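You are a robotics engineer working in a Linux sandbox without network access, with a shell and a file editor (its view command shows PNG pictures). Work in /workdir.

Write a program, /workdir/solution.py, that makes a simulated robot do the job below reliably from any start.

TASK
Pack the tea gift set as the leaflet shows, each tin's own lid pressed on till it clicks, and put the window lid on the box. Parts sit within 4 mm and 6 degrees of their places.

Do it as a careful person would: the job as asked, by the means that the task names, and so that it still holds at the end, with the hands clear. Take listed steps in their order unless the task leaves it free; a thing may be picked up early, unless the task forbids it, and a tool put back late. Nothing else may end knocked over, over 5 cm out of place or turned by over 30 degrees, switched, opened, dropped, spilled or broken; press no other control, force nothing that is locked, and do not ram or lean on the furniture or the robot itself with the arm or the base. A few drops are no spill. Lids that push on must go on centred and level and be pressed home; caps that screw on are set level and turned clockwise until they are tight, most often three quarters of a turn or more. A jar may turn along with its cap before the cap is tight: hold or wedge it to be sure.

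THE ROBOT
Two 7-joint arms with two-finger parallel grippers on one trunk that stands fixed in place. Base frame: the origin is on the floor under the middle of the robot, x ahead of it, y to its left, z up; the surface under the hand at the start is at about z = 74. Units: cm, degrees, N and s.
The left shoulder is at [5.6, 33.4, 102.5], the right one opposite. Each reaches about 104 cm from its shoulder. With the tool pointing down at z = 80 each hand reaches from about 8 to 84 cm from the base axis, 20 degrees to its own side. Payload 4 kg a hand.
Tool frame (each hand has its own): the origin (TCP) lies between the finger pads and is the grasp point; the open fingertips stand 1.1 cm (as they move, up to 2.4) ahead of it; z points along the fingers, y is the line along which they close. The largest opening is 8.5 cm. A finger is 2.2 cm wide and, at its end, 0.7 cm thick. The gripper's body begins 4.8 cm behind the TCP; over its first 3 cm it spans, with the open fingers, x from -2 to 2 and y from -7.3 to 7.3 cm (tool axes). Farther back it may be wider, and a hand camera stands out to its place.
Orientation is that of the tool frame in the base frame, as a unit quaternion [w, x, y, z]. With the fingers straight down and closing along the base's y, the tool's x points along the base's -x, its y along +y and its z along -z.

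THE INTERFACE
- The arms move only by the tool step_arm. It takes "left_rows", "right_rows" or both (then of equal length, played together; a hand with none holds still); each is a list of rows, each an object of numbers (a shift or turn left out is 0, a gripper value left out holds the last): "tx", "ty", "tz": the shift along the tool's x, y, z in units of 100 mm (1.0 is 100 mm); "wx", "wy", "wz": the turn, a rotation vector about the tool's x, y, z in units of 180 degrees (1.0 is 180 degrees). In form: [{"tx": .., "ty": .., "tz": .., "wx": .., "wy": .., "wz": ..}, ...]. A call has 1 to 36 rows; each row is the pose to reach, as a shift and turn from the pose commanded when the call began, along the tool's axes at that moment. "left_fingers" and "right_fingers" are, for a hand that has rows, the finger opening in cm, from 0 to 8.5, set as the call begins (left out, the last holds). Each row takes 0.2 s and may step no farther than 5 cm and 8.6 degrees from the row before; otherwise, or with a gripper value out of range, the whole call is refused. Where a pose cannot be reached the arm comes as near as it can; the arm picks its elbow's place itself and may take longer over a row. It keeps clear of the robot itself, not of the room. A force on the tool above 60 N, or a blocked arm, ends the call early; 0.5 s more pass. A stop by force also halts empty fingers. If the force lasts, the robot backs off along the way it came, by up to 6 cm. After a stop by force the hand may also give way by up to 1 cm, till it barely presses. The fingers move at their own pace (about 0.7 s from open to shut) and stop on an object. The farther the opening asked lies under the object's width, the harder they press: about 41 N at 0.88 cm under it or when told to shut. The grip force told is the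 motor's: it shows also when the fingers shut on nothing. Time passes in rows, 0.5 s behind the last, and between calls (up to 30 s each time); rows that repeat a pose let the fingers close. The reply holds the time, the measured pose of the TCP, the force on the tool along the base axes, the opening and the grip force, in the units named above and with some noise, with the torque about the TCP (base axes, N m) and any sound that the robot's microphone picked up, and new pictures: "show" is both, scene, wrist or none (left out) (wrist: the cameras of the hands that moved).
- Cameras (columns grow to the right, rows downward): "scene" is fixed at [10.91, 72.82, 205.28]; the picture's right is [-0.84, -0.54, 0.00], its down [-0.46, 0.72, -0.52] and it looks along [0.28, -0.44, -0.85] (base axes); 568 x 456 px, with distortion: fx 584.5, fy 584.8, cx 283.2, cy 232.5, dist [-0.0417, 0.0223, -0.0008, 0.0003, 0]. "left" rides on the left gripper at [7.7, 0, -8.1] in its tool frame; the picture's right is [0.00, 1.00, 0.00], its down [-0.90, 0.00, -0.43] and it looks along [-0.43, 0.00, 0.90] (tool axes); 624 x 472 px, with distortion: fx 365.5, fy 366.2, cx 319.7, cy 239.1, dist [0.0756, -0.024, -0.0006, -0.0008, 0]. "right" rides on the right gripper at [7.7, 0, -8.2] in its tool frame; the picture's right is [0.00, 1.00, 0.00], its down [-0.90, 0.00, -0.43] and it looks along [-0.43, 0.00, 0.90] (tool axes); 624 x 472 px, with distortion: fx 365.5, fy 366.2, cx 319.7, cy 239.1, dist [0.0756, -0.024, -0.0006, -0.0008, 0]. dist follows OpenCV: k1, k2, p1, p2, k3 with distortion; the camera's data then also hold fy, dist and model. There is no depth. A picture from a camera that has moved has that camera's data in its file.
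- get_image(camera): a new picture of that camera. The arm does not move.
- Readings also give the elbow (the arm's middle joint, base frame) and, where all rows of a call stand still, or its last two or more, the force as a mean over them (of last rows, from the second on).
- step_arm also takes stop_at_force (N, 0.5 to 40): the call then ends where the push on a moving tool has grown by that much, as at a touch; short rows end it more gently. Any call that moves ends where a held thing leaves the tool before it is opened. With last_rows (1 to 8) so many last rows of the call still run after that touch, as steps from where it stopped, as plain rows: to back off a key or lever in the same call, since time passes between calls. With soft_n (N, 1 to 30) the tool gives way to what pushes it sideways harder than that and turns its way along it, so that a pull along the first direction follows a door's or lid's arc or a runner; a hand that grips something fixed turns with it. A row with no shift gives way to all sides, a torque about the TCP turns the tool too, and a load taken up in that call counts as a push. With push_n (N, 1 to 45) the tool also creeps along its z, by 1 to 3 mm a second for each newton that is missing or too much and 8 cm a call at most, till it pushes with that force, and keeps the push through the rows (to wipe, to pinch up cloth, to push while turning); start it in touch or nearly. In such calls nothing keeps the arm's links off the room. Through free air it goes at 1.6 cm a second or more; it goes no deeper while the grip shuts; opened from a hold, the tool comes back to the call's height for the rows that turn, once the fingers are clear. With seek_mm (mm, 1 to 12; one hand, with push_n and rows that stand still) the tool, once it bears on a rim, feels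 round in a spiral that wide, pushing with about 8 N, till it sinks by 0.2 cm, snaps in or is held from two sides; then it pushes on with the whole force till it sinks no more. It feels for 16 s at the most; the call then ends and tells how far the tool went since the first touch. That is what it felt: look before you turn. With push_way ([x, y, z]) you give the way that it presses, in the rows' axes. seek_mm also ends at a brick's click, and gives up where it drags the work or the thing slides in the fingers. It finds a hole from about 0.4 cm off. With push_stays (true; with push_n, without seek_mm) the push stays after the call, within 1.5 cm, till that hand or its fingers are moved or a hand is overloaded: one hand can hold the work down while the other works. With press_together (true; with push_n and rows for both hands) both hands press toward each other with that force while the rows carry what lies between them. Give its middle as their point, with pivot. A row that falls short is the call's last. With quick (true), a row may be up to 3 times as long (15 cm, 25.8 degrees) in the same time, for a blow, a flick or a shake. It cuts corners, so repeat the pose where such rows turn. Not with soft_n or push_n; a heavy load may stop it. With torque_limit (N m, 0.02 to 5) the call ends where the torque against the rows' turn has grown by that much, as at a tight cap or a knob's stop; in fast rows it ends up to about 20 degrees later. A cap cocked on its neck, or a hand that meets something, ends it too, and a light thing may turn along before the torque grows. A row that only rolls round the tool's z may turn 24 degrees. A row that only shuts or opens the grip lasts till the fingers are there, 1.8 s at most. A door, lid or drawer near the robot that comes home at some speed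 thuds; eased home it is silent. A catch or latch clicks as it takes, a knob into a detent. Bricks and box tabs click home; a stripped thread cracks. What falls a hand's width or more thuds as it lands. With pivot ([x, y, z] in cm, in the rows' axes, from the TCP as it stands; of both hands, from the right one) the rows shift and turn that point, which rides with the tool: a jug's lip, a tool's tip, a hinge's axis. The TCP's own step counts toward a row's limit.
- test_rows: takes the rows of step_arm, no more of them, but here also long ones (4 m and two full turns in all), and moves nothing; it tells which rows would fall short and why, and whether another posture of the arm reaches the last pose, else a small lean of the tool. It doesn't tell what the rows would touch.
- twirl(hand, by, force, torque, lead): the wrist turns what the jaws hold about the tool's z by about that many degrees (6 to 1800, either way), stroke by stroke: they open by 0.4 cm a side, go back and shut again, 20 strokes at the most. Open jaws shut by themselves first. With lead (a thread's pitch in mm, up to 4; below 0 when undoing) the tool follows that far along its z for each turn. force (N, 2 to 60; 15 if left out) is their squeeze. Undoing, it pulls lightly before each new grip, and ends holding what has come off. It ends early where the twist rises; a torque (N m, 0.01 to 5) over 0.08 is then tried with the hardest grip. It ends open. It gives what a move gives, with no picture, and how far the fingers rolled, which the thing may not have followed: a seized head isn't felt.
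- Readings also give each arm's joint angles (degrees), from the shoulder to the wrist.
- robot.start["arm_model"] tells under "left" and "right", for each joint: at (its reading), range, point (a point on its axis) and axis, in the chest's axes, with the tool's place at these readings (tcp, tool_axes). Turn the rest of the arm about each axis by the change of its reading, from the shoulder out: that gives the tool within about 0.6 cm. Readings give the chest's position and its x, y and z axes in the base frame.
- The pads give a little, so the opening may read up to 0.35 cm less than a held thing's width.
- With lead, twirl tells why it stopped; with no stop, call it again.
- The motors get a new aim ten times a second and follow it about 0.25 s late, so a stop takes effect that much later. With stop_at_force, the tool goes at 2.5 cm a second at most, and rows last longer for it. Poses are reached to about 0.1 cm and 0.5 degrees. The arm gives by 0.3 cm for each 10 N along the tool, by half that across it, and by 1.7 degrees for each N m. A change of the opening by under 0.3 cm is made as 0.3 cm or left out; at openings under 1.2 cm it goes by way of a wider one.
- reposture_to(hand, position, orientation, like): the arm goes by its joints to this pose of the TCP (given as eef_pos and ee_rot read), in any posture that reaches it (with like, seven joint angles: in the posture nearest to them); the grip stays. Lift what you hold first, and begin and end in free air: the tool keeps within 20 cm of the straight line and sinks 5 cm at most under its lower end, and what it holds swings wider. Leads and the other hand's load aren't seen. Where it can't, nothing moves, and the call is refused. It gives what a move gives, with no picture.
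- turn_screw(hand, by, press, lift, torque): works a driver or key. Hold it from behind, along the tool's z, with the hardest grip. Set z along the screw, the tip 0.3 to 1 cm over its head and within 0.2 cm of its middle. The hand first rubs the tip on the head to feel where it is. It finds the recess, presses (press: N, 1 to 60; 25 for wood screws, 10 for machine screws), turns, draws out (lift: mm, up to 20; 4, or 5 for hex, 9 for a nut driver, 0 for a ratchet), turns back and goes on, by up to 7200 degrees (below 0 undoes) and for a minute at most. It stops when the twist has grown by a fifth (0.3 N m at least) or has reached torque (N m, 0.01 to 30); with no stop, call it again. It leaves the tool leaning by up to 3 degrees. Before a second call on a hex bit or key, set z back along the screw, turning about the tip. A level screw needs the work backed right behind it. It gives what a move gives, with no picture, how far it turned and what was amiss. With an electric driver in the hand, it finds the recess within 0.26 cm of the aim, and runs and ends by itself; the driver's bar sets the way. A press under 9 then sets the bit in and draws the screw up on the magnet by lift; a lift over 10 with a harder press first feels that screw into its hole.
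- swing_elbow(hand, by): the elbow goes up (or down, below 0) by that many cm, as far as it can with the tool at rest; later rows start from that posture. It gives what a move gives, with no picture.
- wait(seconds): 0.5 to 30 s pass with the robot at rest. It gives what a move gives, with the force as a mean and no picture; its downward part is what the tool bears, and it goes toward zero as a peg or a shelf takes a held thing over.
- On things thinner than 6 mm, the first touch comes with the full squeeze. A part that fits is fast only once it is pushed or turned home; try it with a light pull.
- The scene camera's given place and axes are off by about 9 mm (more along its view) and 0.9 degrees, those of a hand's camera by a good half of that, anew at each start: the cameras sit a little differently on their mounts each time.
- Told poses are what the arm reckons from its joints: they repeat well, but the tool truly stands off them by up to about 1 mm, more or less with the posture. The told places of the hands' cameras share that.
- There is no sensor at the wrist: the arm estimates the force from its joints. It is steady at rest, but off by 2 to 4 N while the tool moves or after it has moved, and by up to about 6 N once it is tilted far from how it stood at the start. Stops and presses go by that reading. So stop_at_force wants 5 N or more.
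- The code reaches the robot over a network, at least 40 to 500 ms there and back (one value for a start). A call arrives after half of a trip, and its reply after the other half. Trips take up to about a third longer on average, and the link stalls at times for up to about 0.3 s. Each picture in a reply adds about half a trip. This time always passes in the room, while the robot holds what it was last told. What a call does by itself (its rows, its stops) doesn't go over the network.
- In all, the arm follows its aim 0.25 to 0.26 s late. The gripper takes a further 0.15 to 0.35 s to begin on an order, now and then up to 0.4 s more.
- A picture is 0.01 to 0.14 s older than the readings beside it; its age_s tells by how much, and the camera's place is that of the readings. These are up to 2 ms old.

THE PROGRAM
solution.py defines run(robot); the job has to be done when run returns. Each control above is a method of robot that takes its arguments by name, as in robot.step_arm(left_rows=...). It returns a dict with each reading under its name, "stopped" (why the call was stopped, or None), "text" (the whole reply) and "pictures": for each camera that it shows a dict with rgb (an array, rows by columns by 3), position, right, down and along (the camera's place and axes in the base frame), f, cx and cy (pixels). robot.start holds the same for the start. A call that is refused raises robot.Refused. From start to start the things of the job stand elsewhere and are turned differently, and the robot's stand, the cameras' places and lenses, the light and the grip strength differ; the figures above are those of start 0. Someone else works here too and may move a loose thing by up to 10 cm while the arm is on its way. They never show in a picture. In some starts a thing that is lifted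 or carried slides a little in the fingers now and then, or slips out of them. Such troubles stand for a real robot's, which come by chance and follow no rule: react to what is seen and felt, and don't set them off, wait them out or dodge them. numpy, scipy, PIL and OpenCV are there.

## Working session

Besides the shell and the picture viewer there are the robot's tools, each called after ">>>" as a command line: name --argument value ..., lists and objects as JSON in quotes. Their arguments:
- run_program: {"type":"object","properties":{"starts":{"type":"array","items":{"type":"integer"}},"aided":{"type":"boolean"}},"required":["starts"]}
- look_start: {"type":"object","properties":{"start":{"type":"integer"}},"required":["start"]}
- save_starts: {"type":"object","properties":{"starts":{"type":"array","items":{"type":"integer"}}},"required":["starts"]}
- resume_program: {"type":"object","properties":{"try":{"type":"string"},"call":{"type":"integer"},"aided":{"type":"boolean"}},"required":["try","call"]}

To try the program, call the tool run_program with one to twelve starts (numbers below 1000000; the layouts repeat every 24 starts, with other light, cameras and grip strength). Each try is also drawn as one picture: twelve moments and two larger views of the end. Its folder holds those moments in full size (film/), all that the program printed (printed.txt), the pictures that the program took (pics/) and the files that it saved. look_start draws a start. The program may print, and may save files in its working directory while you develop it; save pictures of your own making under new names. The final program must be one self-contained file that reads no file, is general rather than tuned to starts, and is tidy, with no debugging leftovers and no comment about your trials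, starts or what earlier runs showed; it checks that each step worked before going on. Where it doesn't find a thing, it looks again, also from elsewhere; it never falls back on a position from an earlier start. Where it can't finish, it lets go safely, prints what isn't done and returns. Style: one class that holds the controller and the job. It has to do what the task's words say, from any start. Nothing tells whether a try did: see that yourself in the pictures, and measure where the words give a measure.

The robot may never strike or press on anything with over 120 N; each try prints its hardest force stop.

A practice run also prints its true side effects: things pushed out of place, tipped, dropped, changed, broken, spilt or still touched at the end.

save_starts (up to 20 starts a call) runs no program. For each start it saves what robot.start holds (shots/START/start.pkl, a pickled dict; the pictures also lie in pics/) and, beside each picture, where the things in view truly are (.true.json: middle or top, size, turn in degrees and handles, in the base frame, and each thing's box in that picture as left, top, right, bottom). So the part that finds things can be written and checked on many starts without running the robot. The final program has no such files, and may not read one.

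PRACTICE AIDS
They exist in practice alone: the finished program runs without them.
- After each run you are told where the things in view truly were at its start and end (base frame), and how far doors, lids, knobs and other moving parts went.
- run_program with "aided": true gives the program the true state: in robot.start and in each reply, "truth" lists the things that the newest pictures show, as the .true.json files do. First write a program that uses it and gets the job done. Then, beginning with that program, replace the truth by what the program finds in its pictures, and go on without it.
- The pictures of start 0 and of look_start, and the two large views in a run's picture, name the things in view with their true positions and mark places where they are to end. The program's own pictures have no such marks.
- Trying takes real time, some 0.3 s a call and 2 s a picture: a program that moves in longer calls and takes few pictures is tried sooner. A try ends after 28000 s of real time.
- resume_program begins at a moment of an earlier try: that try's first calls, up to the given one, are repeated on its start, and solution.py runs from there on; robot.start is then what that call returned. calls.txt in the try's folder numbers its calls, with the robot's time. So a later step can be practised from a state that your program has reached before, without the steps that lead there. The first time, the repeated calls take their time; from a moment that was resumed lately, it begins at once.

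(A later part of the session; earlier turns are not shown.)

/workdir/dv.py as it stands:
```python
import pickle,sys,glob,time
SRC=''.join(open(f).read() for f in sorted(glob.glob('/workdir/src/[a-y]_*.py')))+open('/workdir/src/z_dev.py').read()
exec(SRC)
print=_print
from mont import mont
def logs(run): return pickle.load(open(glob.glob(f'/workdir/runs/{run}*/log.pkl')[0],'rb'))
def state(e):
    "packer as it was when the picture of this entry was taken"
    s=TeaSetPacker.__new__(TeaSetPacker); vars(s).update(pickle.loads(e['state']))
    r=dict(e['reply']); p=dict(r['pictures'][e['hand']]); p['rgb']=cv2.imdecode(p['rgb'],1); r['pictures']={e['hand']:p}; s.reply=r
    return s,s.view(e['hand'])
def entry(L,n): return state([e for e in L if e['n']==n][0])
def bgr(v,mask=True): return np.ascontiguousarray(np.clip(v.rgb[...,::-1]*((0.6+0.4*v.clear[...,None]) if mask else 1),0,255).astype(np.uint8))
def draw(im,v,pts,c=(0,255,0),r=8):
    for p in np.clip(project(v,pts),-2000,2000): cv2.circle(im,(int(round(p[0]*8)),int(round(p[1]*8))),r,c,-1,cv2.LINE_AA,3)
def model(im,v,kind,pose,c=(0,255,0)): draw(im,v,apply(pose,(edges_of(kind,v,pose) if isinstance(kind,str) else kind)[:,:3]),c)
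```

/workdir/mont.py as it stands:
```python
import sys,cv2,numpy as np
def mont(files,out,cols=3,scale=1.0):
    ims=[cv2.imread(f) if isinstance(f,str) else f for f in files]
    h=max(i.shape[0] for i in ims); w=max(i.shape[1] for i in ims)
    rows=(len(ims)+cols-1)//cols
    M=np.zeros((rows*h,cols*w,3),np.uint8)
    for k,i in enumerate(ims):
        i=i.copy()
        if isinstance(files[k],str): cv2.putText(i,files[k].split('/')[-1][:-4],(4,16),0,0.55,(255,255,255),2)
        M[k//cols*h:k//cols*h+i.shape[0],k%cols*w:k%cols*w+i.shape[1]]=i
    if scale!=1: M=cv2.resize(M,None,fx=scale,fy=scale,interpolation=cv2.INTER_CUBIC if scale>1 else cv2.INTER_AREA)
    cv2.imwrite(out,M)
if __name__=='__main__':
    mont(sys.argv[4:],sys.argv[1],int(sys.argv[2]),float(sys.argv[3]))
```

>>> run_program --starts '[102,103,104,105,106,107,108,109]' --aided true

```text
start 102: the program ran to its end; ended at 668 s after 224 calls; force stops 0; side effects: tea oolong is still touched; picture: runs/016_start102/film.png
truly, at the start (base frame, cm): tea set box middle [59.4, -3.2, 76.0], turned -90.0 degrees; foam insert middle [69.4, 41.4, 75.2], turned 26.0 degrees; jasmine tea tin middle [74.6, -11.7, 76.6], turned -148.0 degrees; oolong tea tin middle [42.8, 28.8, 76.6], turned 121.0 degrees; rose tea tin middle [43.0, -32.0, 76.6], turned 12.0 degrees; smoked tea tin middle [70.0, 18.8, 76.6], turned 71.0 degrees; tasting cup middle [37.9, 12.3, 75.9], turned 124.0 degrees; tasting cup middle [63.0, -23.2, 75.9], turned 42.0 degrees; tasting cup middle [73.7, 1.8, 75.9], turned -115.0 degrees; bamboo scoop middle [42.8, -11.9, 74.9], turned -157.0 degrees; window lid middle [62.6, -50.6, 77.2], turned 2.0 degrees; jasmine tin lid middle [61.5, 19.3,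 74.6], turned -118.0 degrees; oolong tin lid middle [53.9, -24.5, 74.6], turned 99.0 degrees; rose tin lid middle [74.2, 10.8, 74.6], turned -168.0 degrees; smoked tin lid middle [66.8, -33.7, 74.6], turned 51.0 degrees
truly, at the end (base frame, cm): tea set box middle [54.3, -2.6, 76.0], turned -70.0 degrees; foam insert middle [54.3, -2.6, 75.6], turned -70.0 degrees; jasmine tea tin middle [54.0, 7.9, 77.0], turned -122.0 degrees; oolong tea tin middle [50.9, 3.7, 84.1], turned 131.0 degrees; rose tea tin middle [43.0, -32.0, 76.6], turned 12.0 degrees; smoked tea tin middle [70.0, 18.8, 76.6], turned 71.0 degrees; tasting cup middle [37.9, 12.3, 75.9], turned 124.0 degrees; tasting cup middle [63.0, -23.2, 75.9], turned 42.0 degrees; tasting cup middle [73.7, 1.8, 75.9], turned -115.0 degrees; bamboo scoop middle [42.8, -11.9, 74.9], turned -157.0 degrees; window lid middle [62.6, -50.6, 77.2], turned 2.0 degrees; jasmine tin lid middle [61.5, 19.3, 74.6], turned -118.0 degrees; oolong tin lid middle [53.9, -24.5, 74.6], turned 99.0 degrees; rose tin lid middle [74.2, 10.8, 74.6], turned -168.0 degrees; smoked tin lid middle [66.8, -33.7, 74.6], turned 51.0 degrees; leaflet middle [90.2, -0.5, 87.3], turned -90.0 degrees
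foam insert: it doesn't go into its place
foam insert: it doesn't go into its place
foam insert: it doesn't go into its place
foam insert: it doesn't go into its place
oolong tin: a move was refused: row 1 steps farther than a row can; nothing moved
Stopped: a move was refused: row 1 steps farther than a row can; nothing moved
While withdrawing: a move was refused: row 1 steps farther than a row can; nothing moved
Not packed: oolong tin, rose tin, smoked tin, jasmine lid, oolong lid, rose lid, smoked lid, cup 1, cup 2, cup 3, scoop, window lid

start 103: the program ran to its end; ended at 536 s after 196 calls; force stops 0; side effects: none; picture: runs/016_start103/film.png
truly, at the start (base frame, cm): tea set box middle [61.1, -0.6, 76.0], turned -89.0 degrees; foam insert middle [53.7, 42.0, 75.2], turned -5.0 degrees; jasmine tea tin middle [73.3, -20.7, 76.6], turned 29.0 degrees; oolong tea tin middle [73.8, 14.8, 76.6], turned -160.0 degrees; rose tea tin middle [74.5, 1.4, 76.6], turned -134.0 degrees; smoked tea tin middle [37.5, 24.0, 76.6], turned -90.0 degrees; tasting cup middle [52.1, 19.7, 75.9], turned -145.0 degrees; tasting cup middle [46.5, -1.5, 75.9], turned -10.0 degrees; tasting cup middle [60.9, 19.1, 75.9], turned -79.0 degrees; bamboo scoop middle [55.1, -23.3, 74.9], turned 86.0 degrees; window lid middle [63.3, -50.1, 77.2], turned -167.0 degrees; jasmine tin lid middle [64.1, 27.2, 74.6], turned -85.0 degrees; oolong tin lid middle [44.2, -18.1, 74.6], turned -146.0 degrees; rose tin lid middle [75.8, 27.2, 74.6], turned 111.0 degrees; smoked tin lid middle [81.0, -32.8, 74.6], turned 120.0 degrees
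truly, at the end (base frame, cm): tea set box middle [61.0, -0.1, 76.0], turned -90.0 degrees; foam insert middle [61.1, -0.2, 75.6], turned -90.0 degrees; jasmine tea tin middle [64.2, 9.8, 77.0], turned 35.0 degrees; oolong tea tin middle [64.3, 3.2, 77.0], turned -179.0 degrees; smoked tea tin middle [64.4, -10.1, 77.0], turned -132.0 degrees; tasting cup middle [57.7, -1.4, 76.3], turned -139.0 degrees; tasting cup middle [57.7, 10.2, 76.3], turned 104.0 degrees; tasting cup middle [57.7, 4.4, 76.3], turned -77.0 degrees; window lid middle [61.1, -0.1, 79.6], turned -90.0 degrees; jasmine tin lid middle [64.2, 9.8, 79.3], turned -102.0 degrees; oolong tin lid middle [64.3, 3.2, 79.3], turned -140.0 degrees; rose tin lid middle [64.3, -3.5, 79.3], turned 81.0 degrees; smoked tin lid middle [64.4, -10.1, 79.3], turned 144.0 degrees
The set is packed and closed.

start 104: the program ran to its end; ended at 5 s after 3 calls; force stops 0; side effects: none; picture: runs/016_start104/film.png
truly, at the start (base frame, cm): tea set box middle [64.6, 6.3, 76.0], turned -101.0 degrees; foam insert middle [64.7, 50.6, 75.2], turned -177.0 degrees; jasmine tea tin middle [37.8, -6.4, 76.6], turned -84.0 degrees; oolong tea tin middle [39.3, 33.8, 76.6], turned 76.0 degrees; rose tea tin middle [69.5, -17.4, 76.6], turned 18.0 degrees; smoked tea tin middle [64.7, 28.3, 76.6], turned -61.0 degrees; tasting cup middle [82.2, 33.1, 75.9], turned 178.0 degrees; tasting cup middle [77.3, -20.3, 75.9], turned -129.0 degrees; tasting cup middle [49.4, 27.3, 75.9], turned -172.0 degrees; bamboo scoop middle [46.6, -29.2, 74.9], turned -95.0 degrees; window lid middle [65.5, -39.8, 77.2], turned 179.0 degrees; jasmine tin lid middle [73.3, 33.6, 74.6], turned -94.0 degrees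; oolong tin lid middle [49.5, -7.8, 74.6], turned -72.0 degrees; rose tin lid middle [47.5, 18.2, 74.6], turned -175.0 degrees; smoked tin lid middle [54.0, -19.8, 74.6], turned -76.0 degrees; leaflet middle [89.3, 5.9, 87.3], turned -92.0 degrees
truly, at the end (base frame, cm): tea set box middle [64.6, 6.3, 76.0], turned -101.0 degrees; foam insert middle [64.7, 50.6, 75.2], turned -177.0 degrees; oolong tea tin middle [39.3, 33.8, 76.6], turned 76.0 degrees; rose tea tin middle [69.5, -17.4, 76.6], turned 18.0 degrees; smoked tea tin middle [64.7, 28.3, 76.6], turned -61.0 degrees; tasting cup middle [82.2, 33.1, 75.9], turned 178.0 degrees; tasting cup middle [77.3, -20.3, 75.9], turned -129.0 degrees; tasting cup middle [49.4, 27.3, 75.9], turned -172.0 degrees; bamboo scoop middle [46.6, -29.2, 74.9], turned -95.0 degrees; window lid middle [65.5, -39.8, 77.2], turned 179.0 degrees; jasmine tin lid middle [73.3, 33.6, 74.6], turned -94.0 degrees; oolong tin lid middle [49.5, -7.8, 74.6], turned -72.0 degrees; rose tin lid middle [47.5, 18.2, 74.6], turned -175.0 degrees; smoked tin lid middle [54.0, -19.8, 74.6], turned -76.0 degrees; leaflet middle [89.3, 5.9, 87.3], turned -92.0 degrees
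Stopped: a move was refused: row 1 steps farther than a row can; nothing moved
Not packed: foam insert, jasmine tin, oolong tin, rose tin, smoked tin, jasmine lid, oolong lid, rose lid, smoked lid, cup 1, cup 2, cup 3, scoop, window lid

start 105: the program ran to its end; ended at 625 s after 162 calls; force stops 0; side effects: none; picture: runs/016_start105/film.png
truly, at the start (base frame, cm): tea set box middle [64.3, -1.0, 76.0], turned -90.0 degrees; foam insert middle [80.8, 36.8, 75.2], turned 163.0 degrees; jasmine tea tin middle [57.5, -35.2, 76.6], turned -179.0 degrees; oolong tea tin middle [47.9, 3.5, 76.6], turned -130.0 degrees; rose tea tin middle [70.9, -22.1, 76.6], turned 146.0 degrees; smoked tea tin middle [49.4, 22.1, 76.6], turned -179.0 degrees; tasting cup middle [61.6, 20.1, 75.9], turned 156.0 degrees; tasting cup middle [78.3, -9.1, 75.9], turned 27.0 degrees; tasting cup middle [80.2, 1.9, 75.9], turned -169.0 degrees; bamboo scoop middle [48.2, -23.7, 74.9], turned -72.0 degrees; window lid middle [66.4, -51.6, 77.2], turned -3.0 degrees; jasmine tin lid middle [71.0, 19.7, 74.6], turned -58.0 degrees; oolong tin lid middle [44.2, -10.8, 74.6], turned -170.0 degrees; rose tin lid middle [59.2, 38.6, 74.6], turned 136.0 degrees; smoked tin lid middle [60.5, -26.0, 74.6], turned 34.0 degrees
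truly, at the end (base frame, cm): tea set box middle [64.2, -0.7, 76.0], turned -88.0 degrees; foam insert middle [53.1, 30.0, 79.1], turned 60.0 degrees; jasmine tea tin middle [57.5, -35.2, 76.6], turned -179.0 degrees; oolong tea tin middle [47.9, 3.5, 76.6], turned -130.0 degrees; rose tea tin middle [70.9, -22.1, 76.6], turned 146.0 degrees; smoked tea tin middle [49.4, 22.1, 76.6], turned -179.0 degrees; tasting cup middle [61.6, 20.1, 75.9], turned 156.0 degrees; tasting cup middle [78.3, -9.1, 75.9], turned 27.0 degrees; bamboo scoop middle [48.2, -23.7, 74.9], turned -72.0 degrees; window lid middle [66.4, -51.6, 77.2], turned -3.0 degrees; jasmine tin lid middle [71.0, 19.7, 74.6], turned -58.0 degrees; oolong tin lid middle [44.2, -10.8, 74.6], turned -170.0 degrees; smoked tin lid middle [60.5, -26.0, 74.6], turned 34.0 degrees
foam insert: it doesn't sit well in the fingers
foam insert: the fingers met something
foam insert: it doesn't go into its place
foam insert: it doesn't sit well in the fingers
Stopped: not found: foam insert
Not packed: foam insert, jasmine tin, oolong tin, rose tin, smoked tin, jasmine lid, oolong lid, rose lid, smoked lid, cup 1, cup 2, cup 3, scoop, window lid

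start 106: the program ran to its end; ended at 488 s after 143 calls; force stops 0; side effects: none; picture: runs/016_start106/film.png
truly, at the start (base frame, cm): tea set box middle [59.8, -1.3, 76.0], turned -88.0 degrees; foam insert middle [76.0, 40.8, 75.2], turned -174.0 degrees; jasmine tea tin middle [78.3, -31.9, 76.6], turned 28.0 degrees; oolong tea tin middle [47.6, 19.3, 76.6], turned 24.0 degrees; rose tea tin middle [72.7, -13.7, 76.6], turned 105.0 degrees; smoked tea tin middle [63.9, 22.2, 76.6], turned 106.0 degrees; tasting cup middle [73.2, 18.8, 75.9], turned -39.0 degrees; tasting cup middle [73.0, 0.9, 75.9], turned -22.0 degrees; tasting cup middle [52.0, 29.2, 75.9], turned 11.0 degrees; bamboo scoop middle [43.7, -9.6, 74.9], turned -174.0 degrees; window lid middle [54.4, -49.0, 77.2], turned -16.0 degrees; jasmine tin lid middle [86.3, 26.5, 74.6], turned -10.0 degrees; oolong tin lid middle [57.1, -23.6, 74.6], turned -176.0 degrees; rose tin lid middle [38.9, 2.7, 74.6], turned -65.0 degrees; smoked tin lid middle [49.0, -26.9, 74.6], turned -73.0 degrees
truly, at the end (base frame, cm): tea set box middle [59.8, -0.4, 76.0], turned -87.0 degrees; foam insert middle [59.8, -0.5, 75.6], turned -87.0 degrees; jasmine tea tin middle [62.4, 9.6, 77.0], turned 56.0 degrees; oolong tea tin middle [62.9, 3.1, 77.0], turned 34.0 degrees; rose tea tin middle [44.9, -2.9, 76.6], turned 140.0 degrees; smoked tea tin middle [63.9, 22.2, 76.6], turned 106.0 degrees; tasting cup middle [73.2, 18.8, 75.9], turned -39.0 degrees; tasting cup middle [73.0, 0.9, 75.9], turned -22.0 degrees; tasting cup middle [52.0, 29.2, 75.9], turned 11.0 degrees; bamboo scoop middle [43.7, -9.6, 74.9], turned -174.0 degrees; window lid middle [54.4, -49.0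, 77.2], turned -16.0 degrees; jasmine tin lid middle [86.3, 26.5, 74.6], turned -10.0 degrees; oolong tin lid middle [57.1, -23.6, 74.6], turned -176.0 degrees; rose tin lid middle [38.9, 2.7, 74.6], turned -65.0 degrees; smoked tin lid middle [49.0, -26.9, 74.6], turned -73.0 degrees
rose tin: it isn't where it was
rose tin: it isn't where it was
rose tin: it isn't where it was
rose tin: it isn't where it was
rose tin: it doesn't go into its place
rose tin: the fingers didn't get it well
Stopped: the rose tin couldn't be packed
Not packed: rose tin, smoked tin, jasmine lid, oolong lid, rose lid, smoked lid, cup 1, cup 2, cup 3, scoop, window lid

start 107: the program ran to its end; ended at 504 s after 125 calls; force stops 0; side effects: none; picture: runs/016_start107/film.png
truly, at the start (base frame, cm): tea set box middle [59.2, -4.1, 76.0], turned -180.0 degrees; foam insert middle [61.9, 39.3, 75.2], turned 17.0 degrees; jasmine tea tin middle [66.7, -26.6, 76.6], turned 154.0 degrees; oolong tea tin middle [74.9, 10.6, 76.6], turned 46.0 degrees; rose tea tin middle [52.8, -29.8, 76.6], turned 63.0 degrees; smoked tea tin middle [85.0, 19.4, 76.6], turned -3.0 degrees; tasting cup middle [58.3, 15.0, 75.9], turned 84.0 degrees; tasting cup middle [75.2, -28.7, 75.9], turned -179.0 degrees; tasting cup middle [65.2, 11.4, 75.9], turned -72.0 degrees; bamboo scoop middle [73.0, -18.1, 74.9], turned 165.0 degrees; window lid middle [68.2, -56.0, 77.2], turned 1.0 degrees; jasmine tin lid middle [70.3, 23.2, 74.6], turned -103.0 degrees; oolong tin lid middle [49.8, -19.2, 74.6], turned 135.0 degrees; rose tin lid middle [45.0, 23.2, 74.6], turned 100.0 degrees; smoked tin lid middle [78.6, -41.4, 74.6], turned -148.0 degrees
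truly, at the end (base frame, cm): tea set box middle [58.4, -6.5, 76.0], turned -175.0 degrees; foam insert middle [58.4, -6.5, 75.6], turned 5.0 degrees; jasmine tea tin middle [66.7, -26.6, 76.6], turned 154.0 degrees; oolong tea tin middle [74.9, 10.6, 76.6], turned 46.0 degrees; rose tea tin middle [52.8, -29.8, 76.6], turned 63.0 degrees; smoked tea tin middle [85.0, 19.4, 76.6], turned -3.0 degrees; tasting cup middle [58.3, 15.0, 75.9], turned 84.0 degrees; tasting cup middle [75.2, -28.7, 75.9], turned -179.0 degrees; tasting cup middle [65.2, 11.4, 75.9], turned -72.0 degrees; bamboo scoop middle [73.0, -18.1, 74.9], turned 165.0 degrees; window lid middle [68.2, -56.0, 77.2], turned 1.0 degrees; jasmine tin lid middle [70.3, 23.2, 74.6], turned -103.0 degrees; oolong tin lid middle [49.8, -19.2, 74.6], turned 135.0 degrees; rose tin lid middle [45.0, 23.2, 74.6], turned 100.0 degrees; smoked tin lid middle [78.6, -41.4, 74.6], turned -148.0 degrees
foam insert: it doesn't go into its place
jasmine tin: it isn't where it was
jasmine tin: it isn't where it was
jasmine tin: it isn't where it was
jasmine tin: it isn't where it was
jasmine tin: it isn't where it was
jasmine tin: it isn't where it was
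Stopped: the jasmine tin couldn't be packed
Not packed: jasmine tin, oolong tin, rose tin, smoked tin, jasmine lid, oolong lid, rose lid, smoked lid, cup 1, cup 2, cup 3, scoop, window lid

start 108: the program ran to its end; ended at 48 s after 13 calls; force stops 0; side effects: none; picture: runs/016_start108/film.png
truly, at the start (base frame, cm): tea set box middle [46.7, -3.6, 76.0], turned 161.0 degrees; foam insert middle [62.3, 36.6, 75.2], turned 177.0 degrees; jasmine tea tin middle [57.5, -22.7, 76.6], turned -148.0 degrees; oolong tea tin middle [72.2, 10.1, 76.6], turned 134.0 degrees; rose tea tin middle [66.8, -29.1, 76.6], turned -16.0 degrees; smoked tea tin middle [74.2, 19.9, 76.6], turned 28.0 degrees; tasting cup middle [70.5, -5.4, 75.9], turned -75.0 degrees; tasting cup middle [46.3, -21.0, 75.9], turned -7.0 degrees; tasting cup middle [45.8, 19.0, 75.9], turned -113.0 degrees; bamboo scoop middle [40.5, -31.4, 74.9], turned -171.0 degrees; window lid middle [66.7, -52.8, 77.2], turned -180.0 degrees; jasmine tin lid middle [64.4, 18.6, 74.6], turned -162.0 degrees; oolong tin lid middle [74.8, -15.3, 74.6], turned -5.0 degrees; rose tin lid middle [55.1, 18.0, 74.6], turned 69.0 degrees; smoked tin lid middle [73.4, -37.4, 74.6], turned -61.0 degrees; leaflet middle [89.2, -8.7, 87.3], turned -89.0 degrees
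truly, at the end (base frame, cm): tea set box middle [46.7, -3.6, 76.0], turned 161.0 degrees; foam insert middle [62.3, 36.6, 75.2], turned 177.0 degrees; jasmine tea tin middle [57.5, -22.7, 76.6], turned -148.0 degrees; oolong tea tin middle [72.2, 10.1, 76.6], turned 134.0 degrees; rose tea tin middle [66.8, -29.1, 76.6], turned -16.0 degrees; smoked tea tin middle [74.2, 19.9, 76.6], turned 28.0 degrees; tasting cup middle [70.5, -5.4, 75.9], turned -75.0 degrees; tasting cup middle [46.3, -21.0, 75.9], turned -7.0 degrees; tasting cup middle [45.8, 19.0, 75.9], turned -113.0 degrees; bamboo scoop middle [40.5, -31.4, 74.9], turned -171.0 degrees; window lid middle [66.7, -52.8, 77.2], turned -180.0 degrees; jasmine tin lid middle [64.4, 18.6, 74.6], turned -162.0 degrees; oolong tin lid middle [74.8, -15.3, 74.6], turned -5.0 degrees; rose tin lid middle [55.1, 18.0, 74.6], turned 69.0 degrees; smoked tin lid middle [73.4, -37.4, 74.6], turned -61.0 degrees
Stopped: a move was refused: row 1 steps farther than a row can; nothing moved
Not packed: foam insert, jasmine tin, oolong tin, rose tin, smoked tin, jasmine lid, oolong lid, rose lid, smoked lid, cup 1, cup 2, cup 3, scoop, window lid

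start 109: the program ran to its end; ended at 642 s after 214 calls; force stops 0; side effects: none; picture: runs/016_start109/film.png
truly, at the start (base frame, cm): tea set box middle [57.8, 0.5, 76.0], turned -90.0 degrees; foam insert middle [50.7, 43.0, 75.2], turned 171.0 degrees; jasmine tea tin middle [55.0, -30.6, 76.6], turned -99.0 degrees; oolong tea tin middle [70.8, -4.4, 76.6], turned -80.0 degrees; rose tea tin middle [73.5, -16.2, 76.6], turned 142.0 degrees; smoked tea tin middle [71.2, 13.3, 76.6], turned 13.0 degrees; tasting cup middle [36.2, 12.1, 75.9], turned 77.0 degrees; tasting cup middle [59.3, -22.7, 75.9], turned 71.0 degrees; tasting cup middle [67.0, 24.7, 75.9], turned 172.0 degrees; bamboo scoop middle [37.1, -17.2, 74.9], turned 6.0 degrees; window lid middle [62.3, -50.9, 77.2], turned 173.0 degrees; jasmine tin lid middle [43.4, 26.9, 74.6], turned -16.0 degrees; oolong tin lid middle [69.9, -28.3, 74.6], turned 12.0 degrees; rose tin lid middle [40.0, -5.4, 74.6], turned 52.0 degrees; smoked tin lid middle [65.3, -36.1, 74.6], turned -112.0 degrees; leaflet middle [89.8, -1.6, 87.3], turned -91.0 degrees
truly, at the end (base frame, cm): tea set box middle [57.9, 0.5, 76.0], turned -85.0 degrees; foam insert middle [58.0, 0.6, 75.6], turned -85.0 degrees; jasmine tea tin middle [60.4, 10.8, 77.0], turned -76.0 degrees; oolong tea tin middle [60.9, 4.2, 77.0], turned -91.0 degrees; rose tea tin middle [61.5, -2.4, 77.0], turned 159.0 degrees; smoked tea tin middle [62.0, -9.1, 77.0], turned -12.0 degrees; tasting cup middle [54.2, 4.8, 76.3], turned 107.0 degrees; tasting cup middle [53.9, 10.7, 76.3], turned 89.0 degrees; tasting cup middle [54.8, -0.9, 76.3], turned 171.0 degrees; bamboo scoop middle [55.3, -8.5, 76.9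], turned 95.0 degrees; window lid middle [58.0, 0.6, 79.6], turned -85.0 degrees; jasmine tin lid middle [60.4, 10.8, 79.3], turned -30.0 degrees; oolong tin lid middle [60.9, 4.2, 79.3], turned 47.0 degrees; rose tin lid middle [61.5, -2.4, 79.3], turned 44.0 degrees; smoked tin lid middle [62.0, -9.1, 79.3], turned -112.0 degrees
The set is packed and closed.
```

```bash
cd /workdir
for s in 104 108; do cut -c1-220 runs/016_start$s/dev.txt | tail -8; tail -3 runs/016_start$s/calls.txt | cut -c1-300; done; cut -c1-230 runs/016_start102/dev.txt | grep -v STOCK | head -70
```

```text
[1 3]     left at [ 52.54  41.59 102.27] e [ 3.7  -0.91 -2.48] F [1.5, 0.1, 0.8]  {'left hand out of reach, approached as far as the arm can': 'row 13 (row 13: joint 6, 7 at its end (1 is at the shoulder); short by 0.5 c
[2 3]     left at [ 52.54  41.59 102.27] e [13.94 -3.41 -9.03] F [1.5, 0.1, 0.8]  {'left hand out of reach, approached as far as the arm can': 'row 13 (row 13: joint 6, 7 at its end (1 is at the shoulder); short by 0.5 c
!! Stopped: a move was refused: row 1 steps farther than a row can; nothing moved
[3 5]     left at [ 52.15  41.79 102.2 ] e [10.15 -6.21  2.2 ] F [0.5, 0.3, 1.1]  {'left hand out of reach, approached as far as the arm can': 'row 3 (row 3: joint 6, 7 at its end (1 is at the shoulder); short by 0.1 cm 
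!! Not packed: foam insert, jasmine tin, oolong tin, rose tin, smoked tin, jasmine lid, oolong lid, rose lid, smoked lid, cup 1, cup 2, cup 3, scoop, window lid
[3 5] END ['foam insert', 'jasmine tin', 'oolong tin', 'rose tin', 'smoked tin', 'jasmine lid', 'oolong lid', 'rose lid', 'smoked lid', 'cup 1', 'cup 2', 'cup 3', 'scoop', 'window lid'] cpu 1
1 3.3 s step_arm
2 4.8 s step_arm
[8 34] calib left [-0.2   0.3  -1.16  0.04  0.02  0.08  0.15] [ 0.02 -0.16  0.  ] dyaw -0.1 tilt 0.0/0
[11 46]     right at [ 46.39 -39.67 104.85] e [ 1.65  1.19 -1.54] F [0.3, 0.9, 0.0]  {'right hand out of reach, approached as far as the arm can': 'row 14 (row 14: joint 6, 7 at its end (1 is at the shoulder); short by 0
[12 46]     right at [ 46.39 -39.67 104.85] e [ 7.79  5.33 -6.45] F [0.3, 0.9, 0.0]  {'right hand out of reach, approached as far as the arm can': 'row 14 (row 14: joint 6, 7 at its end (1 is at the shoulder); short by 0
!! Stopped: a move was refused: row 1 steps farther than a row can; nothing moved
[13 48]     right at [ 46.14 -39.96 104.71] e [4.14 8.04 4.71] F [-0.3, 0.6, 1.1]  {'right hand out of reach, approached as far as the arm can': 'row 3 (row 3: joint 6, 7 at its end (1 is at the shoulder); short by 0.2 c
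!! Not packed: foam insert, jasmine tin, oolong tin, rose tin, smoked tin, jasmine lid, oolong lid, rose lid, smoked lid, cup 1, cup 2, cup 3, scoop, window lid
[13 48] END ['foam insert', 'jasmine tin', 'oolong tin', 'rose tin', 'smoked tin', 'jasmine lid', 'oolong lid', 'rose lid', 'smoked lid', 'cup 1', 'cup 2', 'cup 3', 'scoop', 'window lid'] cpu 2
10 43.1 s step_arm
11 46.5 s step_arm
12 48.0 s step_arm
[8 34] calib left [-0.38 -0.54  0.49 -0.7  -0.12  0.17  0.01] [-0.01  0.01  0.  ] dyaw -0.1 tilt 0.0/0
[17 76] calib right [ 0.04 -0.04  0.25  0.2  -0.05  0.03 -0.13] [-0.12  0.02  0.  ] dyaw -0.0 tilt 0.0/0
[17 76] TAKE foam insert left tilt 21 from [69.41 41.37 74.  ] cost 6.1
[22 106]   load q 1.00 moved [-0.04  0.15 -0.03] [-0.1  0.3  0.4] | fit [ 0.01  0.06 -0.02] dyaw -0.4 tilt 0.2/0 | before [ 0.11 -0.06  0.  ] dyaw -0.8 tilt 0.1/0 gap 5.72
[26 116]   load q 0.99 moved [-0.07  0.03  0.04] [-0.1 -0.1 -0.1] | fit [0.03 0.08 0.03] dyaw 0.4 tilt 0.2/1 | before [ 0.    0.   -0.02] dyaw 0.5 tilt 0.3/1 gap 5.72
[26 116]   target box-true [-0.02  0.01  0.  ] dyaw -0.1 tilt 0.0/0 | local [0. 0.] | local-true 
[29 125]     left at [59.24 -1.93 80.61] e [ 0.04 -0.    0.96] F [-2.1, -1.2, 0.2] ): touch 
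[30 126]     left at [59.24 -1.92 80.77] e [0.04 0.01 3.77] F [-1.9, -0.7, -0.5] : touch 
[30 126]   load q 0.97 moved [-0.08  0.03  0.02] [ 0.3  0.1 -0.3] | fit [ 0.04  0.03 -0.06] dyaw -0.2 tilt 1.1/1 | before [ 0.02 -0.05 -0.08] dyaw 0.2 tilt 0.8/1 gap 5.72
[32 129]   load q 0.99 moved [-0.02  0.01 -0.01] [0.1 0.1 0.1] | fit [-0.03  0.07 -0.01] dyaw -0.3 tilt 0.5/1 | before [-0.04  0.05 -0.  ] dyaw -0.4 tilt 0.4/1 gap 5.72
[32 129]   target box-true [-0.    0.02  0.  ] dyaw -0.5 tilt 0.0/0 | local [0. 0.] | local-true 
[35 138]     left at [59.29 -2.33 80.58] e [ 0.15 -0.08  0.95] F [0.0, 0.0, 0.5] ): touch 
[36 140]     left at [59.24 -2.19 80.69] e [0.1  0.06 3.71] F [0.0, 0.3, 0.9] : touch 
[36 140]   load q 1.00 moved [ 0.04 -0.13 -0.01] [-3.8 -1.5 -0.2] | fit [-0.02  0.04 -0.05] dyaw 0.1 tilt 4.4/5 | before [ 0.02  0.06 -0.04] dyaw 0.3 tilt 0.4/5 gap 5.63
[38 143]   load q 1.00 moved [-0.04  0.01  0.02] [-0.2  0.  -0.3] | fit [-0.    0.14  0.03] dyaw 0.1 tilt 3.9/4 | before [-0.02  0.1   0.  ] dyaw 0.4 tilt 3.7/4 gap 5.61
[38 143]   target box-true [-0.01  0.05  0.  ] dyaw -0.2 tilt 0.0/0 | local [0. 0.] | local-true 
[41 152]     left at [59.13 -2.25 80.56] e [-0.08  0.01  0.92] F [0.0, -1.7, 2.6] ): touch 
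[42 153]     left at [59.31 -2.29 80.74] e [ 0.1  -0.03  3.75] F [-0.4, 0.2, 1.7] : touch 
[42 153]   load q 1.00 moved [-0.01  0.01 -0.02] [0.8 0.3 0. ] | fit [ 0.06  0.13 -0.02] dyaw -0.1 tilt 1.7/2 | before [ 0.07  0.13 -0.  ] dyaw -0.2 tilt 0.9/2 gap 5.63
!! foam insert: it doesn't go into its place
[45 164]     left at [62.16 32.86 76.93] e [ 0.05 -0.1   0.27] F [-2.0, -0.4, 1.9] ): touch 
[56 198] TAKE foam insert left tilt 21 from [63.17 32.91 74.  ] cost 5.5
[61 223]   load q 1.00 moved [ 0.01  0.18 -0.01] [-0.2  0.1  0.3] | fit [ 0.04  0.01 -0.01] dyaw -0.1 tilt 0.2/1 | before [ 0.03 -0.17 -0.  ] dyaw -0.5 tilt 0.0/1 gap 5.72
[63 230]   load q 0.99 moved [-0.13 -0.03 -0.  ] [-0.  -0.1 -0.2] | fit [0.04 0.1  0.01] dyaw -0.1 tilt 0.2/1 | before [ 0.09 -0.02  0.02] dyaw 0.1 tilt 0.1/1 gap 5.72
[63 230]   target box-true [0.02 0.01 0.  ] dyaw -0.1 tilt 0.0/0 | local [0. 0.] | local-true 
[66 238]     left at [58.34 -1.87 80.53] e [-0.05  0.08  0.88] F [-1.2, -0.4, 0.2] ): touch 
[67 240]     left at [58.4  -1.97 80.7 ] e [ 0.01 -0.02  3.7 ] F [-0.9, 0.1, 0.9] : touch 
[67 240]   load q 0.99 moved [-0.02  0.02  0.02] [0.8 0.4 0.2] | fit [ 0.02  0.02 -0.03] dyaw 0.3 tilt 1.7/2 | before [ 0.01  0.01 -0.05] dyaw 0.1 tilt 0.9/2 gap 5.76
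[69 243]   load q 0.98 moved [ 0.01  0.01 -0.03] [ 0.1 -0.  -0. ] | fit [0.05 0.1  0.02] dyaw -0.0 tilt 0.9/1 | before [0.04 0.1  0.05] dyaw -0.0 tilt 0.8/1 gap 5.76
[69 243]   target box-true [0.99 0.21 0.  ] dyaw 0.0 tilt 0.0/0 | local [0. 0.] | local-true 
[72 250]     left at [59.29 -2.29 81.58] e [ 0.03 -0.23  1.96] F [0.5, 0.8, -0.6] ): touch 
[73 251]     left at [59.24 -2.21 81.11] e [-0.02 -0.15  4.14] F [-0.8, -2.3, 0.5] : touch 
[73 251]   load q 0.99 moved [ 0.03 -0.02 -0.01] [ 0.2 -0.9 -0. ] | fit [ 0.    0.05 -0.02] dyaw -0.1 tilt 0.7/2 | before [ 0.02  0.07 -0.02] dyaw -0.0 tilt 0.4/2 gap 5.72
[75 255]   load q 0.99 moved [ 0.    0.   -0.02] [ 0.  -0.2  0. ] | fit [-0.01  0.08 -0.02] dyaw -0.0 tilt 1.1/2 | before [-0.01  0.08 -0.  ] dyaw -0.0 tilt 0.9/2 gap 5.72
[75 255]   target box-true [0.11 0.06 0.  ] dyaw 0.4 tilt 0.0/0 | local [0. 0.] | local-true 
[78 264]     left at [57.8  -1.77 80.61] e [0.02 0.06 0.97] F [-1.2, 0.7, 0.5] ): touch 
[79 265]     left at [57.84 -1.8  80.64] e [0.06 0.03 3.65] F [-2.2, 0.6, -0.4] : touch 
[79 265]   load q 0.99 moved [-0.04  0.06 -0.01] [1.  0.4 0.1] | fit [ 0.01  0.12 -0.01] dyaw -0.1 tilt 2.7/3 | before [-0.02  0.09 -0.  ] dyaw -0.2 tilt 1.8/3 gap 5.76
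!! foam insert: it doesn't go into its place
[82 276]     left at [62.11 33.07 76.93] e [0.01 0.01 0.28] F [-1.0, -0.8, 1.1] ): touch 
[93 308] TAKE foam insert left tilt 21 from [63.15 33.01 74.  ] cost 5.2
[98 334]   load q 1.00 moved [-0.03  0.22 -0.03] [-0.   0.   0.6] | fit [ 0.04  0.01 -0.03] dyaw 0.5 tilt 0.3/0 | before [ 0.06 -0.2  -0.  ] dyaw -0.1 tilt 0.2/0 gap 5.72
[101 342]   load q 1.00 moved [-0.07 -0.04  0.02] [-0.1 -0.  -0.3] | fit [ 0.01  0.1  -0.01] dyaw -0.5 tilt 0.2/1 | before [ 0.06  0.04 -0.02] dyaw -0.2 tilt 0.3/1 gap 5.72
[101 342]   target box-true [0.04 0.07 0.  ] dyaw -0.1 tilt 0.0/0 | local [0. 0.] | local-true 
[104 350]     left at [56.92 -1.63 80.54] e [ 0.02 -0.03  0.91] F [0.3, 0.4, 1.3] ): touch 
[105 352]     left at [56.9  -1.62 80.66] e [ 0.   -0.02  3.68] F [-0.3, 0.7, 0.6] : touch 
[105 352]   load q 0.99 moved [-0.05  0.04  0.  ] [ 0.8  0.4 -0.1] | fit [0.04 0.08 0.03] dyaw -0.1 tilt 2.6/3 | before [0.03 0.04 0.03] dyaw -0.1 tilt 1.7/3 gap 5.76
[107 355]   load q 0.98 moved [ 0.   -0.03  0.04] [-0.1  0.   0.1] | fit [-0.01  0.07 -0.03] dyaw 0.3 tilt 1.7/2 | before [ 0.01  0.08 -0.06] dyaw 0.2 tilt 1.8/2 gap 5.76
[107 355]   target box-true [1.04 0.24 0.  ] dyaw 0.0 tilt 0.0/0 | local [0. 0.] | local-true 
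[110 362]     left at [57.78 -1.95 81.58] e [ 0.06 -0.33  1.95] F [-1.0, 0.2, 1.2] ): touch 
[111 363]     left at [57.69 -1.77 81.26] e [-0.03 -0.15  4.28] F [-0.3, -1.0, -0.2] : touch 
[111 363]   load q 1.00 moved [ 0.03 -0.03  0.03] [ 0.1 -1.1  0.2] | fit [ 0.04  0.1  -0.03] dyaw 0.1 tilt 1.3/2 | before [ 0.08  0.11 -0.06] dyaw -0.0 tilt 0.6/2 gap 5.72
[113 367]   load q 0.99 moved [ 0.03  0.04 -0.03] [-0.  -0.1  0.1] | fit [ 0.03  0.11 -0.02] dyaw -0.3 tilt 1.2/2 | before [-0.02  0.14  0.01] dyaw -0.4 tilt 1.1/2 gap 5.72
[113 367]   target box-true [1.14 0.32 0.  ] dyaw 0.1 tilt 0.0/0 | local [0. 0.] | local-true 
[116 376]     left at [57.28 -1.34 80.6 ] e [-0.03 -0.02  0.98] F [-1.5, -1.9, 1.3] ): touch 
[117 377]     left at [57.33 -1.34 80.65] e [ 0.02 -0.02  3.68] F [-0.8, 0.2, 2.0] : touch 
[117 377]   load q 0.99 moved [ 0.03  0.04 -0.02] [ 0.3 -0.1  0.3] | fit [-0.01  0.08  0.01] dyaw -0.1 tilt 2.4/3 | before [-0.05  0.09  0.03] dyaw -0.4 tilt 2.2/3 gap 5.76
!! foam insert: it doesn't go into its place
[122 390]     left at [62.07 33.06 76.93] e [-0.01  0.03  0.29] F [-1.7, -0.6, 2.5] ): touch 
[133 423] TAKE foam insert left tilt 21 from [63.07 32.95 74.  ] cost 5.2
[138 448]   load q 1.00 moved [-0.04  0.23 -0.02] [-0.3  0.4  0.5] | fit [ 0.06  0.   -0.02] dyaw 0.2 tilt 0.3/0 | before [ 0.09 -0.24  0.  ] dyaw -0.4 tilt 0.2/0 gap 5.72
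[142 457]   load q 0.98 moved [-0.11 -0.04  0.  ] [-0.1 -0.2 -0.1] | fit [-0.    0.07  0.  ] dyaw -0.3 tilt 0.1/1 | before [ 0.06 -0.03  0.  ] dyaw -0.2 tilt 0.1/1 gap 5.68
[142 457]   target box-true [0.03 0.06 0.  ] dyaw 0.1 tilt 0.0/0 | local [0. 0.] | local-true 
[145 466]     left at [56.06 -1.54 80.55] e [-0.1  -0.02  0.82] F [-2.1, -1.1, 0.5] ): touch 
[146 467]     left at [56.13 -1.57 80.68] e [-0.03 -0.05  3.6 ] F [-1.8, 0.4, 1.0] : touch 
[146 467]   load q 1.00 moved [-0.03  0.03  0.02] [ 0.8  0.4 -0.2] | fit [ 0.01  0.12 -0.02] dyaw 0.1 tilt 3.1/3 | before [-0.    0.1  -0.04] dyaw 0.3 tilt 2.3/3 gap 5.72
[148 470]   load q 0.99 moved [ 0.03 -0.01 -0.03] [0.1 0.1 0.1] | fit [-0.    0.07 -0.04] dyaw 0.0 tilt 2.0/2 | before [ 0.01  0.1  -0.01] dyaw -0.1 tilt 1.9/2 gap 5.72
[148 470]   target box-true [0.95 0.27 0.  ] dyaw -0.2 tilt 0.0/0 | local [0. 0.] | local-true 
[151 478]     left at [57.08 -1.88 81.62] e [ 0.06 -0.32  1.92] F [-0.1, 0.2, 1.6] ): touch 
[152 479]     left at [57.05 -1.6  81.11] e [ 0.03 -0.04  4.06] F [0.2, 0.6, 0.4] : touch 
```

```bash
cd /workdir && cat > t10.py <<'E'
from dv import *
L=logs('016_start102')
ims=[]
for n in (26,30,32,67,69,73):
    s,v=entry(L,n); im=bgr(v,False); model(im,v,'box',s.box.pose)
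    t={q['name']:q for q in s.reply['truth']}
    print(n,[(k,t[k]['centre'],t[k]['yaw'],t[k]['tilt']) for k in ('tea set box','foam insert') if k in t], s.reply['left_joint angles'])
    ims.append(im)
mont(ims,'view/a.png',3,0.8)
E
rm -f view/a.png; python3 t10.py
```

```text
26 [('tea set box', [59.4, -3.2, 76.0], -90.0, 0), ('foam insert', [65.3, 5.8, 82.6], -91.0, 1)] [6.9, 74.9, -53.0, 27.2, 31.7, 95.9, 112.0]
30 [('tea set box', [58.9, -3.0, 76.0], -88.0, 0), ('foam insert', [59.2, -2.9, 79.1], -90.0, 1)] [9.2, 72.8, -54.2, 45.6, 32.0, 80.6, 98.8]
32 [('tea set box', [58.9, -3.0, 76.0], -88.0, 0), ('foam insert', [65.4, 5.8, 82.6], -90.0, 1)] [6.7, 74.6, -52.7, 28.0, 31.3, 95.1, 111.5]
67 [('tea set box', [58.1, -3.0, 76.0], -82.0, 0), ('foam insert', [58.5, -2.9, 79.0], -84.0, 2)] [12.8, 64.8, -31.5, 52.9, 9.0, 71.1, 102.2]
69 [('tea set box', [58.1, -3.0, 76.0], -82.0, 0), ('foam insert', [64.6, 7.4, 82.5], -84.0, 1)] [5.4, 67.1, -31.4, 39.6, 9.6, 85.6, 112.0]
73 [('tea set box', [58.0, -3.0, 76.0], -82.0, 0), ('foam insert', [59.3, -3.2, 79.4], -82.0, 2)] [13.3, 66.8, -31.5, 47.5, 7.9, 75.4, 101.4]
```

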